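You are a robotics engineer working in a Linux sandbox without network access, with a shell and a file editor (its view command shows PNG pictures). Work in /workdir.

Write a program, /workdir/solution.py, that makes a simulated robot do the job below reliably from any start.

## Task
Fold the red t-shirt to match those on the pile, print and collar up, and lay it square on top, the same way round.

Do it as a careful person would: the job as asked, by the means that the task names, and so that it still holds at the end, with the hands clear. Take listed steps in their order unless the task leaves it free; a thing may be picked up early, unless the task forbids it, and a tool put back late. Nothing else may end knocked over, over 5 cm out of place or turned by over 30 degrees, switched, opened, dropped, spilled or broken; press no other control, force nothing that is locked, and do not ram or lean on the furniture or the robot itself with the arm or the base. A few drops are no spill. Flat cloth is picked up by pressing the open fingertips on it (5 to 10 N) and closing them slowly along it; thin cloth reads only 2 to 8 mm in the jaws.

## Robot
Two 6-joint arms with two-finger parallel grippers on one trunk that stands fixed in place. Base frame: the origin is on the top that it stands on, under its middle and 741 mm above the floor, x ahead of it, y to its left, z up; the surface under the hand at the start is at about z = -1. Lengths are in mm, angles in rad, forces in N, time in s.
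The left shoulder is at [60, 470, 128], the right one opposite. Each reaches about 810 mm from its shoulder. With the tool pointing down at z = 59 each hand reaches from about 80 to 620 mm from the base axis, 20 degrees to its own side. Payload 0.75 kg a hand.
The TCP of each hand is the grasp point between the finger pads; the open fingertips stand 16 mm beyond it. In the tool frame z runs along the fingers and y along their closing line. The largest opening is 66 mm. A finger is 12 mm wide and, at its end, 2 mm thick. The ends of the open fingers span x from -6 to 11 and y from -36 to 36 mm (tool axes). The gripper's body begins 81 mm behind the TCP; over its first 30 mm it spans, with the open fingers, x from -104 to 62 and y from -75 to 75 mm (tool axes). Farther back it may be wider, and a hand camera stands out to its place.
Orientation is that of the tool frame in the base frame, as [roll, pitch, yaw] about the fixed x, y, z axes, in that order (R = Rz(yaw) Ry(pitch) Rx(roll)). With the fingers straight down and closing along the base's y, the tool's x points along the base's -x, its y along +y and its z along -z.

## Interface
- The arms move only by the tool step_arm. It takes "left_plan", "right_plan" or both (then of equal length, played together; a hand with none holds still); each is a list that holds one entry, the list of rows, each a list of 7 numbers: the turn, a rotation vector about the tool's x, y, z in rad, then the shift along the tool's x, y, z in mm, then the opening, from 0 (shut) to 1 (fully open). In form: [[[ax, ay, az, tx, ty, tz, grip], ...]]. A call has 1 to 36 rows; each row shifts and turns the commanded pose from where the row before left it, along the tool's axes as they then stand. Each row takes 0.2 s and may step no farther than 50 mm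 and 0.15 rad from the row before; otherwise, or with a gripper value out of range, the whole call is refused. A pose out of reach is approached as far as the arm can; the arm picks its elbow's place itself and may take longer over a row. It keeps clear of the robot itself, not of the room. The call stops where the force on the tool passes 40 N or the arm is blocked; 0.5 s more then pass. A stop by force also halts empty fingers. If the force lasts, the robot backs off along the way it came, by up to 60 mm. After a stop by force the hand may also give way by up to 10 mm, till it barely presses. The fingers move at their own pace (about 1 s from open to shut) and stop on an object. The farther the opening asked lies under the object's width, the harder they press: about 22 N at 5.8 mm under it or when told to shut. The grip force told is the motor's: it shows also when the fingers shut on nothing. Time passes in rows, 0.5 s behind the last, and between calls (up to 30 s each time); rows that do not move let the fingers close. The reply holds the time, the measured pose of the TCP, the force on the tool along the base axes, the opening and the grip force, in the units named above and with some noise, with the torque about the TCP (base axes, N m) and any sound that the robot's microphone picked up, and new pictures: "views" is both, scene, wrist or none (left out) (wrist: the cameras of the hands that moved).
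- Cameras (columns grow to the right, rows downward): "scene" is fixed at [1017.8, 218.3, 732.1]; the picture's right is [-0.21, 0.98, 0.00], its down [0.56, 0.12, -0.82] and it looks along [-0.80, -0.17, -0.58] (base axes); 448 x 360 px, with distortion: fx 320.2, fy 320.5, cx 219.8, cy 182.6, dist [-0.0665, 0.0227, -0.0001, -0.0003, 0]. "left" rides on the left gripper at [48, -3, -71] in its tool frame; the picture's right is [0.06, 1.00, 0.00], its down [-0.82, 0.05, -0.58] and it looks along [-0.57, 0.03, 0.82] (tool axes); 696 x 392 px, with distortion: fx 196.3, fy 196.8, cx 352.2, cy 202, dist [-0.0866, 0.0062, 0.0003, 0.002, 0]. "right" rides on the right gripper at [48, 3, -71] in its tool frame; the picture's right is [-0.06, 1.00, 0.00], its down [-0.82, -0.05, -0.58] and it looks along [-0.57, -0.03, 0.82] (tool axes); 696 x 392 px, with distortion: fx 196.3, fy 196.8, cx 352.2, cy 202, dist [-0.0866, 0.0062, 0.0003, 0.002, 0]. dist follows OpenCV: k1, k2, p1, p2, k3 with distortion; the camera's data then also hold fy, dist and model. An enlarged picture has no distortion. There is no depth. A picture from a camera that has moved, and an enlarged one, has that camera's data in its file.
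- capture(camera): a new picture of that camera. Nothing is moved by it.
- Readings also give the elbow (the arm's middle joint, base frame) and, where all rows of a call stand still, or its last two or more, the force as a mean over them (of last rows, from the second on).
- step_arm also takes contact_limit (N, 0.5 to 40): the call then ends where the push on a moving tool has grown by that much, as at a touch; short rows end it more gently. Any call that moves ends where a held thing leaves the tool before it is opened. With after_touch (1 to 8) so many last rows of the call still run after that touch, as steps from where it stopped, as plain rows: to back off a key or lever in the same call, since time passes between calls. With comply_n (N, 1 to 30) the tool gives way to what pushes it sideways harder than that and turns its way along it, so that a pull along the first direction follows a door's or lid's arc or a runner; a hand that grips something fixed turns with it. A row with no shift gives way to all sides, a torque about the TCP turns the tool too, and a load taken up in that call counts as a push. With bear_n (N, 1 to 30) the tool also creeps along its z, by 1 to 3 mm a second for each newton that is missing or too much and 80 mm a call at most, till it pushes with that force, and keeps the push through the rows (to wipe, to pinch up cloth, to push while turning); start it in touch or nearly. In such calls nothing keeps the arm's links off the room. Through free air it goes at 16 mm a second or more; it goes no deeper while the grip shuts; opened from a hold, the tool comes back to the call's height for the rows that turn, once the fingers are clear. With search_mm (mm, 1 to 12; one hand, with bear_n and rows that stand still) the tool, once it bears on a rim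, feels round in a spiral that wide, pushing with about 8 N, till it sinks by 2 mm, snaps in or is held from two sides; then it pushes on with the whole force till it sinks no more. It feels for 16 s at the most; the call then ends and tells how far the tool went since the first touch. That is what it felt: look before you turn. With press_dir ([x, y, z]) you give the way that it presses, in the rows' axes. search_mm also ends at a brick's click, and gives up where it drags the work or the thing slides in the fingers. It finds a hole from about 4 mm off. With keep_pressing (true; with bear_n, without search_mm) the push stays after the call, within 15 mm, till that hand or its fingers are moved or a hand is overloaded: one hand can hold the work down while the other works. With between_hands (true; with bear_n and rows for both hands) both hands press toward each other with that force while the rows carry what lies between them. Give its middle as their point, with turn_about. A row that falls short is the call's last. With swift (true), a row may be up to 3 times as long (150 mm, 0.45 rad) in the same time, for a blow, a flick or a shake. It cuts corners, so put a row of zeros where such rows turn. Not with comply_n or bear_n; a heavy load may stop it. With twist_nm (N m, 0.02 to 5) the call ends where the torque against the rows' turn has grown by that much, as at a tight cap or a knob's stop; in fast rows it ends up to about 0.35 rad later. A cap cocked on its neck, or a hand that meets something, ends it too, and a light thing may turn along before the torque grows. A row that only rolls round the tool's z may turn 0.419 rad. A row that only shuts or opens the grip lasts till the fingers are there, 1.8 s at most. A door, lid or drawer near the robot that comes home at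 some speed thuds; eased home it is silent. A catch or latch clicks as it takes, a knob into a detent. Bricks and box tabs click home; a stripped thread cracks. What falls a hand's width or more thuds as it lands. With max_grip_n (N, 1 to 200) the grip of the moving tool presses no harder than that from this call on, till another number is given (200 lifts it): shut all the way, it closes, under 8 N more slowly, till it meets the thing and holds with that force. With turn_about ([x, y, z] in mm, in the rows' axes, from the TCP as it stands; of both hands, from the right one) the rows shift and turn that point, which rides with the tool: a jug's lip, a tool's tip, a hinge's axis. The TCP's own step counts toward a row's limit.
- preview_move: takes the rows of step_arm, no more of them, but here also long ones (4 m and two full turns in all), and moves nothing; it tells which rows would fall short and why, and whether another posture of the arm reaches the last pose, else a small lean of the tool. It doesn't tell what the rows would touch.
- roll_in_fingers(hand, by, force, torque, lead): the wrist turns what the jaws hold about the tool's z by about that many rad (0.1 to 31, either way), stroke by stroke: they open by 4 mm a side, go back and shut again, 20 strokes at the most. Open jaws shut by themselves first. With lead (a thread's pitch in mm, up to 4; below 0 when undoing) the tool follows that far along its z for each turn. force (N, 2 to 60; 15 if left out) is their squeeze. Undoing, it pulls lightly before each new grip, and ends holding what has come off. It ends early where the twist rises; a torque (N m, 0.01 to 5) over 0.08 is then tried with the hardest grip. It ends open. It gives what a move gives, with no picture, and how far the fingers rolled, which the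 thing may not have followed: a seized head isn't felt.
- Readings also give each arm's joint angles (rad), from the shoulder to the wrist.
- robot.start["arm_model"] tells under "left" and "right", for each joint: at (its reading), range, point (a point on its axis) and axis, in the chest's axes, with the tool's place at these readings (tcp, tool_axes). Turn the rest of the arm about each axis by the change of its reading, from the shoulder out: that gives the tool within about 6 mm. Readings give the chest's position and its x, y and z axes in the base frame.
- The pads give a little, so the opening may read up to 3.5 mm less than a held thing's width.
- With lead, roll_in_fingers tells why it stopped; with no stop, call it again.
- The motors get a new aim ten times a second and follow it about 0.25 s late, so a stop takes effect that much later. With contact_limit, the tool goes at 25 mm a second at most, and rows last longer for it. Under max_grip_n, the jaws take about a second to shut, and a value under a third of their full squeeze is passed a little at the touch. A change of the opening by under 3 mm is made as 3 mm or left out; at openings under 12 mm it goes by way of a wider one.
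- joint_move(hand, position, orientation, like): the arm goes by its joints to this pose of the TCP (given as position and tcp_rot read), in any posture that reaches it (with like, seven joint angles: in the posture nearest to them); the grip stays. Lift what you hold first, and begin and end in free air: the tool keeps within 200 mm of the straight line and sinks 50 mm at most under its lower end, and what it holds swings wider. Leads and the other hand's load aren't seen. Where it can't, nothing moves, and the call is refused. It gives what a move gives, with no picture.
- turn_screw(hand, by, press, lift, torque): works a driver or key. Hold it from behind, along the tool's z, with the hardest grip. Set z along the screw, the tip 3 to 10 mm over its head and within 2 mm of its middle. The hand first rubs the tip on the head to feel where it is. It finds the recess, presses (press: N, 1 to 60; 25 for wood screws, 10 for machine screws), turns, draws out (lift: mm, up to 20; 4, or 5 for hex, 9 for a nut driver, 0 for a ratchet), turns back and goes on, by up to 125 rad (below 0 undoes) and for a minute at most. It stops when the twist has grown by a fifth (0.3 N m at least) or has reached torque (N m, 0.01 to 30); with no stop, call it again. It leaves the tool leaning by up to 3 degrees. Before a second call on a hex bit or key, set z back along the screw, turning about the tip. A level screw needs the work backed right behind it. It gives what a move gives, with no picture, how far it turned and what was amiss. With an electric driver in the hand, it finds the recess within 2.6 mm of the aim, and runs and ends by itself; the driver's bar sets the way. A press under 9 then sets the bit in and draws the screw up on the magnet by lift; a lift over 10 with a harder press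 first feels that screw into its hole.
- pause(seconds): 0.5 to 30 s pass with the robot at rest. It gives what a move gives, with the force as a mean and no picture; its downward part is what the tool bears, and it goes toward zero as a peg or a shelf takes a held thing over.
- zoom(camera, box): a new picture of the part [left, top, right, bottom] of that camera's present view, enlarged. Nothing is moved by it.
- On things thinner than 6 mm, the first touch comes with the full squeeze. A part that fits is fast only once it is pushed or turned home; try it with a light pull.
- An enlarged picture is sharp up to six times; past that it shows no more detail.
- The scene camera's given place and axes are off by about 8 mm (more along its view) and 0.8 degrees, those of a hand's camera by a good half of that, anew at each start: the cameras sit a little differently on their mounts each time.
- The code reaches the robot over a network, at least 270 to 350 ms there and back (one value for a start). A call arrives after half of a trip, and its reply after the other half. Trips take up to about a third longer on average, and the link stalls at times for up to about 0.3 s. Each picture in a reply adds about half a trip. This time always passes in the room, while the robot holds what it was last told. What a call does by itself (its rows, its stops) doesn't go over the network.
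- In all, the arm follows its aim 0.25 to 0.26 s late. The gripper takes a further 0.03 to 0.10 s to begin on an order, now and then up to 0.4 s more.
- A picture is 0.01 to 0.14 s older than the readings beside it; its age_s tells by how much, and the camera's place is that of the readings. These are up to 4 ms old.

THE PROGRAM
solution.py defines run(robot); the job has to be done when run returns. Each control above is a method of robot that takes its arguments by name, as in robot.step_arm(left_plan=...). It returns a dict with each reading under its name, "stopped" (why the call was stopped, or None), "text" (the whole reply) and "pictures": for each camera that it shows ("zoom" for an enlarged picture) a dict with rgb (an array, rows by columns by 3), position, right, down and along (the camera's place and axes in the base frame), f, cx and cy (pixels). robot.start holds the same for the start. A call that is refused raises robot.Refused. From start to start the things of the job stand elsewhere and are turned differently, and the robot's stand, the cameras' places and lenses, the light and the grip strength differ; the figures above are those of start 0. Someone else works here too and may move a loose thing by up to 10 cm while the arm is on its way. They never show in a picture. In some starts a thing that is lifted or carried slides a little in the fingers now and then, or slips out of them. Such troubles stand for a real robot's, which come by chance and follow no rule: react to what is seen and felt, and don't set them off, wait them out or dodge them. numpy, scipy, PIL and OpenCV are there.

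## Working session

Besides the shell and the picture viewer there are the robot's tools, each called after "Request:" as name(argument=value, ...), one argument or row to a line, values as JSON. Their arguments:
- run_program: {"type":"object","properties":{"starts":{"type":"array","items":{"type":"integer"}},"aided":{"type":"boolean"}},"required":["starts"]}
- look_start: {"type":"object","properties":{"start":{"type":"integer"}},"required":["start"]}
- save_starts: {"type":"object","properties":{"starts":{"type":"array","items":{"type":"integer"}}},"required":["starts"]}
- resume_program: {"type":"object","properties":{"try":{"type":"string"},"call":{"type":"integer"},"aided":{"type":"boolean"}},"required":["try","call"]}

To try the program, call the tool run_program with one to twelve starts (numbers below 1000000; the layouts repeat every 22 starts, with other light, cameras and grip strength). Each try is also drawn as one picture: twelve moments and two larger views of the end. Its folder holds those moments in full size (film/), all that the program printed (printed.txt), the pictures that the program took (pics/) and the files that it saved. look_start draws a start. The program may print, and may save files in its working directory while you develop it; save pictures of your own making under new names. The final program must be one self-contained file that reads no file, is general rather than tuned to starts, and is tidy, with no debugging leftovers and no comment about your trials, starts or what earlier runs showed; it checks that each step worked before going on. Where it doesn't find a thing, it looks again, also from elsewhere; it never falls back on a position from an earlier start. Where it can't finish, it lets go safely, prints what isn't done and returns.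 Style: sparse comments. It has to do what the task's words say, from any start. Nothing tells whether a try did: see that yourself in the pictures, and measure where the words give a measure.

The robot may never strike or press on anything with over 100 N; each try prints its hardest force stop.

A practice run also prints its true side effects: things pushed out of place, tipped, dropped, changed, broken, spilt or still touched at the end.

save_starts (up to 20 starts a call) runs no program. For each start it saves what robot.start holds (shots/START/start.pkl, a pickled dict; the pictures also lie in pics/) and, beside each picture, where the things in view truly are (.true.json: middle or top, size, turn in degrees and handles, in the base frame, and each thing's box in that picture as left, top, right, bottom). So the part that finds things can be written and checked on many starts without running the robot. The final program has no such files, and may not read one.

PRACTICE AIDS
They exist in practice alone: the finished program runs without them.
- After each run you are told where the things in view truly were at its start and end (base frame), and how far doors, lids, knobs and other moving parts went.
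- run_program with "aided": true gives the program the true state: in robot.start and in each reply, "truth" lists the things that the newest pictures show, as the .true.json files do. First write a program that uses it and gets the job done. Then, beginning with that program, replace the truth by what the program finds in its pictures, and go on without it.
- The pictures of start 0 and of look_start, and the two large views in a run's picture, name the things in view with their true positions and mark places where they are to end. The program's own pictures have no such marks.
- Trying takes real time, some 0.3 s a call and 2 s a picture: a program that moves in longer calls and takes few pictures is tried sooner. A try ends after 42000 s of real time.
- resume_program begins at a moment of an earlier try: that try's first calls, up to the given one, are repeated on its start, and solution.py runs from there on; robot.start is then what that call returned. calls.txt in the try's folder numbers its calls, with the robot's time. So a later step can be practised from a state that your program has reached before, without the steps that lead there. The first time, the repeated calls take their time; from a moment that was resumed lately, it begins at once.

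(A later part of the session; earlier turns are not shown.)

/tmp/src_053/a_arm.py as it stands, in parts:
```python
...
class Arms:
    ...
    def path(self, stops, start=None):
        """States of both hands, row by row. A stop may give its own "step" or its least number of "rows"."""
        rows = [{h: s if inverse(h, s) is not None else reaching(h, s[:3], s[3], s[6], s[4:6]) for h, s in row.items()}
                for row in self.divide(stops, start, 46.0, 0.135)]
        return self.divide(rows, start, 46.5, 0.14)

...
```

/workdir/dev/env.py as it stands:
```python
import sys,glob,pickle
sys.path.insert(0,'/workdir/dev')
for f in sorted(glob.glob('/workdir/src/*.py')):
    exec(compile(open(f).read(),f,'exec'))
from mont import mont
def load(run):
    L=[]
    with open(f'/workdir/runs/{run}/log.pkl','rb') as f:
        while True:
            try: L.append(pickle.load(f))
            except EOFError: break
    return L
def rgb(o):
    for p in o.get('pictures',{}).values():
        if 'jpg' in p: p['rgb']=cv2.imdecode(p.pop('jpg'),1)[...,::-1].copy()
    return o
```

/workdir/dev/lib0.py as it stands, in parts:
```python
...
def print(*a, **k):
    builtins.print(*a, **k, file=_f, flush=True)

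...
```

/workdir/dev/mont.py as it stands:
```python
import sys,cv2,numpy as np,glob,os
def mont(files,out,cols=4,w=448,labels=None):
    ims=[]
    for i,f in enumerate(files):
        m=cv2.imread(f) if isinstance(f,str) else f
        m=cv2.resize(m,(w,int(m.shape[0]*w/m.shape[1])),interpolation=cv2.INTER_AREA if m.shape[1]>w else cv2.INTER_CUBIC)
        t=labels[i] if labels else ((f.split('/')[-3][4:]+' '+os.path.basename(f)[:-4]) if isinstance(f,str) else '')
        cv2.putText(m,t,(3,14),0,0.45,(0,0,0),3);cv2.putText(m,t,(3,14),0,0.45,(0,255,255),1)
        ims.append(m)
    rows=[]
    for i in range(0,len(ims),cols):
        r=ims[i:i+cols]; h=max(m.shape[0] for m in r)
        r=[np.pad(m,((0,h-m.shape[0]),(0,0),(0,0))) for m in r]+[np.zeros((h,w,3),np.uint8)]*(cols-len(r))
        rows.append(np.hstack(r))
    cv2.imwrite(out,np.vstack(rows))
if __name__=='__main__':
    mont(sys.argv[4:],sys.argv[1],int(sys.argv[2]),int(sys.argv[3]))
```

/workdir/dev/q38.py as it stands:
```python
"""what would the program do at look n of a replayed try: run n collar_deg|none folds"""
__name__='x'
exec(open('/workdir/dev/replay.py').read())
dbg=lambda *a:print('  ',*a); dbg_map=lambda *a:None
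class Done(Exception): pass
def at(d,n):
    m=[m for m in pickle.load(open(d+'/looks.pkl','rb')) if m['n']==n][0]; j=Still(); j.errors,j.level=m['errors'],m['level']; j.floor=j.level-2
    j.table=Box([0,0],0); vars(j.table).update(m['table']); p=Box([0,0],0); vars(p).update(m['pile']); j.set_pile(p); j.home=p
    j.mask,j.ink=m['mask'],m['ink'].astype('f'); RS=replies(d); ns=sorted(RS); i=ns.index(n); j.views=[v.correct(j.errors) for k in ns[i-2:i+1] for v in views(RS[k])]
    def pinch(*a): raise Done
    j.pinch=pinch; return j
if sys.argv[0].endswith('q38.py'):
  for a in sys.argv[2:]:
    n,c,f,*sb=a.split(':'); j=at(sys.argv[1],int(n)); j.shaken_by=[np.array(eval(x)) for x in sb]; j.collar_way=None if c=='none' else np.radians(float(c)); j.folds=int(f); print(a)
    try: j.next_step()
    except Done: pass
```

Request:
run_program(
  starts=[2288,2289,2291,2293,2295,2296,2298,2301,2303,2305,2308],
)

```text
start 2288: the program ran to its end; ended at 319 s after 82 calls; force stops 0; side effects: none; picture: runs/053_start2288/film.png
truly, at the start (base frame, mm): red t-shirt middle [428.0, -251.0, 24.0], its own corners (two of the hem, then the upper outer ends) [[504.0, -277.0, -4.0], [441.0, -223.0, -1.0], [446.0, -166.0, -5.0], [477.0, -344.0, -5.0]], the middle of its top edge [331.0, -220.0, 4.0], 18% lying open; folded red t-shirt middle [290.0, 248.0, 26.0], turned 80.0 degrees; folded red t-shirt middle [281.0, 252.0, 5.0], turned 77.0 degrees
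truly, at the end (base frame, mm): red t-shirt middle [296.0, 248.0, 51.0], its own corners (two of the hem, then the upper outer ends) [[212.0, 216.0, 43.0], [235.0, 325.0, 48.0], [238.0, 235.0, 56.0], [273.0, 251.0, 50.0]], the middle of its top edge [175.0, 257.0, 37.0], 29% lying open; folded red t-shirt middle [290.0, 248.0, 26.0], turned 80.0 degrees; folded red t-shirt middle [281.0, 252.0, 5.0], turned 77.0 degrees
The shirt lies folded on the pile.

start 2289: the program ran to its end; ended at 430 s after 117 calls; force stops 0; side effects: none; picture: runs/053_start2289/film.png
truly, at the start (base frame, mm): red t-shirt middle [130.0, 227.0, 20.0], its own corners (two of the hem, then the upper outer ends) [[54.0, 256.0, -8.0], [116.0, 200.0, -5.0], [109.0, 143.0, -9.0], [84.0, 322.0, -9.0]], the middle of its top edge [226.0, 193.0, -1.0], 18% lying open; folded red t-shirt middle [272.0, -225.0, 21.0], turned -78.0 degrees; folded red t-shirt middle [283.0, -214.0, 0.0], turned -81.0 degrees
truly, at the end (base frame, mm): red t-shirt middle [279.0, -239.0, 45.0], its own corners (two of the hem, then the upper outer ends) [[343.0, -178.0, 38.0], [377.0, -280.0, 38.0], [279.0, -217.0, 36.0], [352.0, -240.0, 51.0]], the middle of its top edge [406.0, -208.0, 31.0], 29% lying open; folded red t-shirt middle [282.0, -238.0, 21.0], turned -73.0 degrees; folded red t-shirt middle [294.0, -234.0, 0.0], turned -75.0 degrees
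The shirt lies folded on the pile.

start 2291: the program ran to its end; ended at 380 s after 100 calls; force stops 0; side effects: none; picture: runs/053_start2291/film.png
truly, at the start (base frame, mm): red t-shirt middle [319.0, -258.0, 28.0], its own corners (two of the hem, then the upper outer ends) [[399.0, -271.0, 0.0], [328.0, -229.0, 3.0], [323.0, -172.0, -1.0], [383.0, -342.0, -1.0]], the middle of its top edge [219.0, -244.0, 7.0], 18% lying open; folded red t-shirt middle [402.0, 345.0, 29.0], turned 113.0 degrees; folded red t-shirt middle [394.0, 337.0, 8.0], turned 111.0 degrees
truly, at the end (base frame, mm): red t-shirt middle [419.0, 354.0, 52.0], its own corners (two of the hem, then the upper outer ends) [[357.0, 298.0, 52.0], [339.0, 401.0, 48.0], [360.0, 327.0, 41.0], [419.0, 280.0, 55.0]], the middle of its top edge [294.0, 329.0, 30.0], 31% lying open; folded red t-shirt middle [421.0, 341.0, 29.0], turned 105.0 degrees; folded red t-shirt middle [404.0, 335.0, 8.0], turned 106.0 degrees
The shirt lies folded on the pile.

start 2293: the program ran to its end; ended at 386 s after 101 calls; force stops 0; side effects: none; picture: runs/053_start2293/film.png
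truly, at the start (base frame, mm): red t-shirt middle [278.0, -218.0, 25.0], its own corners (two of the hem, then the upper outer ends) [[357.0, -202.0, -4.0], [275.0, -187.0, -1.0], [251.0, -136.0, -4.0], [367.0, -273.0, -4.0]], the middle of its top edge [178.0, -240.0, 4.0], 18% lying open; folded red t-shirt middle [262.0, 222.0, 26.0], turned 97.0 degrees; folded red t-shirt middle [250.0, 214.0, 5.0], turned 95.0 degrees
truly, at the end (base frame, mm): red t-shirt middle [275.0, 228.0, 50.0], its own corners (two of the hem, then the upper outer ends) [[206.0, 172.0, 47.0], [216.0, 279.0, 49.0], [226.0, 217.0, 45.0], [246.0, 187.0, 50.0]], the middle of its top edge [140.0, 214.0, 32.0], 30% lying open; folded red t-shirt middle [266.0, 230.0, 26.0], turned 96.0 degrees; folded red t-shirt middle [256.0, 223.0, 5.0], turned 93.0 degrees
The shirt lies folded on the pile.

start 2295: the program ran to its end; ended at 397 s after 102 calls; force stops 0; side effects: none; picture: runs/053_start2295/film.png
truly, at the start (base frame, mm): red t-shirt middle [287.0, -250.0, 29.0], its own corners (two of the hem, then the upper outer ends) [[351.0, -298.0, 1.0], [308.0, -228.0, 4.0], [331.0, -175.0, 0.0], [304.0, -353.0, 0.0]], the middle of its top edge [205.0, -190.0, 8.0], 18% lying open; folded red t-shirt middle [306.0, 176.0, 30.0], turned 107.0 degrees; folded red t-shirt middle [296.0, 164.0, 9.0], turned 105.0 degrees
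truly, at the end (base frame, mm): red t-shirt middle [327.0, 196.0, 54.0], its own corners (two of the hem, then the upper outer ends) [[267.0, 146.0, 49.0], [251.0, 266.0, 51.0], [248.0, 165.0, 45.0], [325.0, 122.0, 55.0]], the middle of its top edge [200.0, 173.0, 35.0], 30% lying open; folded red t-shirt middle [324.0, 193.0, 30.0], turned 102.0 degrees; folded red t-shirt middle [311.0, 188.0, 9.0], turned 98.0 degrees
The shirt lies folded on the pile.

start 2296: the program ran to its end; ended at 485 s after 131 calls; force stops 0; side effects: none; picture: runs/053_start2296/film.png
truly, at the start (base frame, mm): red t-shirt middle [250.0, -8.0, 20.0], its own corners (two of the hem, then the upper outer ends) [[327.0, -29.0, -8.0], [261.0, 21.0, -5.0], [263.0, 78.0, -9.0], [304.0, -98.0, -9.0]], the middle of its top edge [151.0, 18.0, -1.0], 18% lying open; folded red t-shirt middle [367.0, 366.0, 21.0], turned 66.0 degrees; folded red t-shirt middle [357.0, 366.0, 0.0], turned 64.0 degrees
truly, at the end (base frame, mm): red t-shirt middle [378.0, 365.0, 47.0], its own corners (two of the hem, then the upper outer ends) [[292.0, 373.0, 38.0], [354.0, 469.0, 33.0], [305.0, 362.0, 44.0], [329.0, 305.0, 54.0]], the middle of its top edge [254.0, 388.0, 33.0], 28% lying open; folded red t-shirt middle [366.0, 355.0, 21.0], turned 64.0 degrees; folded red t-shirt middle [358.0, 360.0, 0.0], turned 63.0 degrees
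The shirt lies folded on the pile.

start 2298: the program ran to its end; ended at 1265 s after 340 calls; force stops 0; side effects: js tee on the floor; picture: runs/053_start2298/film.png
truly, at the start (base frame, mm): red t-shirt middle [193.0, -137.0, 28.0], its own corners (two of the hem, then the upper outer ends) [[273.0, -146.0, -1.0], [200.0, -107.0, 2.0], [193.0, -50.0, -1.0], [261.0, -217.0, -1.0]], the middle of its top edge [92.0, -127.0, 7.0], 17% lying open; folded red t-shirt middle [163.0, 228.0, 29.0], turned 103.0 degrees; folded red t-shirt middle [153.0, 215.0, 8.0], turned 100.0 degrees
truly, at the end (base frame, mm): folded red t-shirt middle [171.0, 232.0, 29.0], turned 103.0 degrees; folded red t-shirt middle [162.0, 220.0, 8.0], turned 100.0 degrees
Setback: no shirt in view.
Setback: no shirt in view.
Setback: no shirt in view.
Setback: no shirt in view.
Setback: no shirt in view.
Setback: no shirt in view.
Setback: no shirt in view.
Setback: no shirt in view.
Not done: the shirt does not lie folded on the pile.

start 2301: the program ran to its end; ended at 577 s after 156 calls; force stops 0; side effects: none; picture: runs/053_start2301/film.png
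truly, at the start (base frame, mm): red t-shirt middle [127.0, 137.0, 29.0], its own corners (two of the hem, then the upper outer ends) [[53.0, 168.0, 0.0], [112.0, 110.0, 3.0], [104.0, 54.0, 0.0], [84.0, 233.0, 0.0]], the middle of its top edge [222.0, 99.0, 8.0], 18% lying open; folded red t-shirt middle [155.0, -247.0, 30.0], turned -125.0 degrees; folded red t-shirt middle [165.0, -245.0, 9.0], turned -127.0 degrees
truly, at the end (base frame, mm): red t-shirt middle [160.0, -220.0, 54.0], its own corners (two of the hem, then the upper outer ends) [[244.0, -198.0, 42.0], [180.0, -320.0, 50.0], [177.0, -232.0, 57.0], [201.0, -281.0, 52.0]], the middle of its top edge [285.0, -269.0, 40.0], 31% lying open; folded red t-shirt middle [172.0, -221.0, 30.0], turned -116.0 degrees; folded red t-shirt middle [168.0, -224.0, 9.0], turned -118.0 degrees
The shirt lies folded on the pile.

start 2303: the program ran to its end; ended at 394 s after 100 calls; force stops 0; side effects: none; picture: runs/053_start2303/film.png
truly, at the start (base frame, mm): red t-shirt middle [323.0, -111.0, 23.0], its own corners (two of the hem, then the upper outer ends) [[402.0, -128.0, -5.0], [333.0, -82.0, -2.0], [332.0, -25.0, -6.0], [383.0, -198.0, -6.0]], the middle of its top edge [223.0, -91.0, 2.0], 18% lying open; folded red t-shirt middle [395.0, 464.0, 24.0], turned 88.0 degrees
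truly, at the end (base frame, mm): red t-shirt middle [402.0, 461.0, 50.0], its own corners (two of the hem, then the upper outer ends) [[311.0, 436.0, 43.0], [366.0, 550.0, 38.0], [335.0, 470.0, 54.0], [374.0, 405.0, 51.0]], the middle of its top edge [278.0, 476.0, 33.0], 29% lying open; folded red t-shirt middle [400.0, 459.0, 24.0], turned 79.0 degrees; folded red t-shirt middle [394.0, 474.0, 3.0], turned 79.0 degrees
The shirt lies folded on the pile.

start 2305: the program ran to its end; ended at 378 s after 98 calls; force stops 0; side effects: none; picture: runs/053_start2305/film.png
truly, at the start (base frame, mm): red t-shirt middle [269.0, -83.0, 25.0], its own corners (two of the hem, then the upper outer ends) [[330.0, -135.0, -4.0], [292.0, -62.0, -1.0], [317.0, -11.0, -4.0], [280.0, -187.0, -4.0]], the middle of its top edge [191.0, -18.0, 4.0], 18% lying open; folded red t-shirt middle [337.0, 330.0, 26.0], turned 67.0 degrees; folded red t-shirt middle [327.0, 330.0, 5.0], turned 64.0 degrees
truly, at the end (base frame, mm): red t-shirt middle [346.0, 332.0, 51.0], its own corners (two of the hem, then the upper outer ends) [[244.0, 302.0, 45.0], [333.0, 414.0, 42.0], [292.0, 345.0, 38.0], [280.0, 250.0, 49.0]], the middle of its top edge [233.0, 395.0, 33.0], 30% lying open; folded red t-shirt middle [338.0, 327.0, 26.0], turned 64.0 degrees; folded red t-shirt middle [330.0, 329.0, 5.0], turned 62.0 degrees
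The shirt lies folded on the pile.

start 2308: the program ran to its end; ended at 383 s after 99 calls; force stops 0; side effects: none; picture: runs/053_start2308/film.png
truly, at the start (base frame, mm): red t-shirt middle [294.0, -167.0, 21.0], its own corners (two of the hem, then the upper outer ends) [[375.0, -166.0, -7.0], [298.0, -136.0, -4.0], [283.0, -81.0, -8.0], [371.0, -239.0, -8.0]], the middle of its top edge [192.0, -170.0, 0.0], 18% lying open; folded red t-shirt middle [272.0, 302.0, 22.0], turned 82.0 degrees; folded red t-shirt middle [262.0, 306.0, 1.0], turned 80.0 degrees
truly, at the end (base frame, mm): red t-shirt middle [297.0, 294.0, 46.0], its own corners (two of the hem, then the upper outer ends) [[208.0, 272.0, 38.0], [262.0, 380.0, 41.0], [224.0, 299.0, 42.0], [282.0, 288.0, 46.0]], the middle of its top edge [177.0, 333.0, 34.0], 30% lying open; folded red t-shirt middle [287.0, 301.0, 22.0], turned 74.0 degrees; folded red t-shirt middle [278.0, 306.0, 1.0], turned 72.0 degrees
The shirt lies folded on the pile.
```

```bash
cd /workdir && (python3 dev/replay.py runs/053_start228* runs/053_start229[1-6] > /tmp/o1 2>&1 & python3 dev/replay.py runs/053_start23* runs/053_start2298 > /tmp/o2 2>&1; wait); tail -3 /tmp/o1 /tmp/o2; grep TOP runs/053_*/verbose.txt | cut -c15-; python3 dev/q48.py 053 2288:290,248,80:290,248,80 2289:272,-225,-78:282,-238,-73 2291:402,345,113:421,341,105 2293:262,222,97:266,230,96 2295:306,176,107:324,193,102 2296:367,366,66:366,355,64 2301:155,-247,-125:172,-221,-116 2303:395,464,88:400,459,79 2305:337,330,67:338,327,64 2308:272,302,82:287,301,74; cp pics/a.png pics/b.png; python3 - <<'EOF'
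import sys,cv2,glob
sys.path.insert(0,'/workdir/dev')
from mont import mont
fs=sorted(glob.glob('/workdir/runs/053_start2298/m*_look.jpg')); print([f[-12:-9] for f in fs]); fs=fs[:24]
mont([cv2.imread(f)[60:700,150:950] for f in fs],'/workdir/pics/a.png',6,310,[f[-12:-9] for f in fs])
EOF
```

```text
2288/verbose.txt:TOP [ 1. -1.] 218 225 0 68 [ 9. 43.] [5. 7. 1. 3.]
2289/verbose.txt:TOP [-4. -1.] 217 226 -1 62 [-12.  28.] [14.  2.  1.  8.]
2291/verbose.txt:TOP [-6. -8.] 229 216 -4 62 [16. 40.] [ 7. -1.  9. -4.]
2293/verbose.txt:TOP [-2. -3.] 215 239 -1 62 [ 2. 40.] [ 4.  9. 11.  8.]
2295/verbose.txt:TOP [-1. -7.] 214 229 1 62 [-4. 38.] [10.  7.  9.  4.]
2296/verbose.txt:TOP [-23.  -6.] 206 225 3 66 [-26.  27.] [ 29. -20.   5.  -3.]
2296/verbose.txt:TOP [-7. -5.] 214 227 4 66 [-2. 28.] [14. -0.  4. -1.]
2301/verbose.txt:TOP [ 0. -9.] 215 236 1 68 [-26.  30.] [ 6.  5. 13.  2.]
2303/verbose.txt:TOP [5. 2.] 214 224 1 66 [14. 44.] [ 2. 16. -1.  6.]
2305/verbose.txt:TOP [ 3. -0.] 219 225 2 70 [14. 38.] [ 7. 12. -1.  4.]
2308/verbose.txt:TOP [-5. -5.] 216 228 1 66 [-2. 34.] [12.  9.  7.  3.]
2288 centre [1. 1.] 222x235 0deg beyond [ 5.  6. -4.  8.] h 68.0
2289 centre [-3.  2.] 219x237 1deg beyond [13.  1. -3.  9.] h 62.0
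2291 centre [11. -3.] 226x228 1deg beyond [-1. 20. -4. -4.] h 62.0
2293 centre [-1. -2.] 215x248 -2deg beyond [ 5. 11.  6.  5.] h 62.0
2295 centre [ 4. -3.] 212x239 2deg beyond [ 8.  8.  3. -1.] h 64.0
2296 centre [13.  2.] 222x235 6deg beyond [ 0. 28. -8.  5.] h 68.0
2301 centre [ 4. -3.] 228x246 0deg beyond [ 4. 24.  5.  4.] h 66.0
2303 centre [11.  0.] 215x236 1deg beyond [-4. 17. -4.  7.] h 68.0
2305 centre [10.  1.] 228x244 2deg beyond [ 8. 19. -1.  4.] h 72.0
2308 centre [-5. -5.] 220x239 0deg beyond [10. 10.  3.  0.] h 66.0
['014', '027', '044', '056', '068', '079', '090', '101', '111', '121', '131', '141', '151', '161', '171', '180', '190', '199', '208', '217', '226', '235', '244', '253', '264', '267', '278', '281', '292', '295', '306', '309', '320', '323', '334', '337', '348', '351', '362', '368']tail: option used in invalid context -- 3
```

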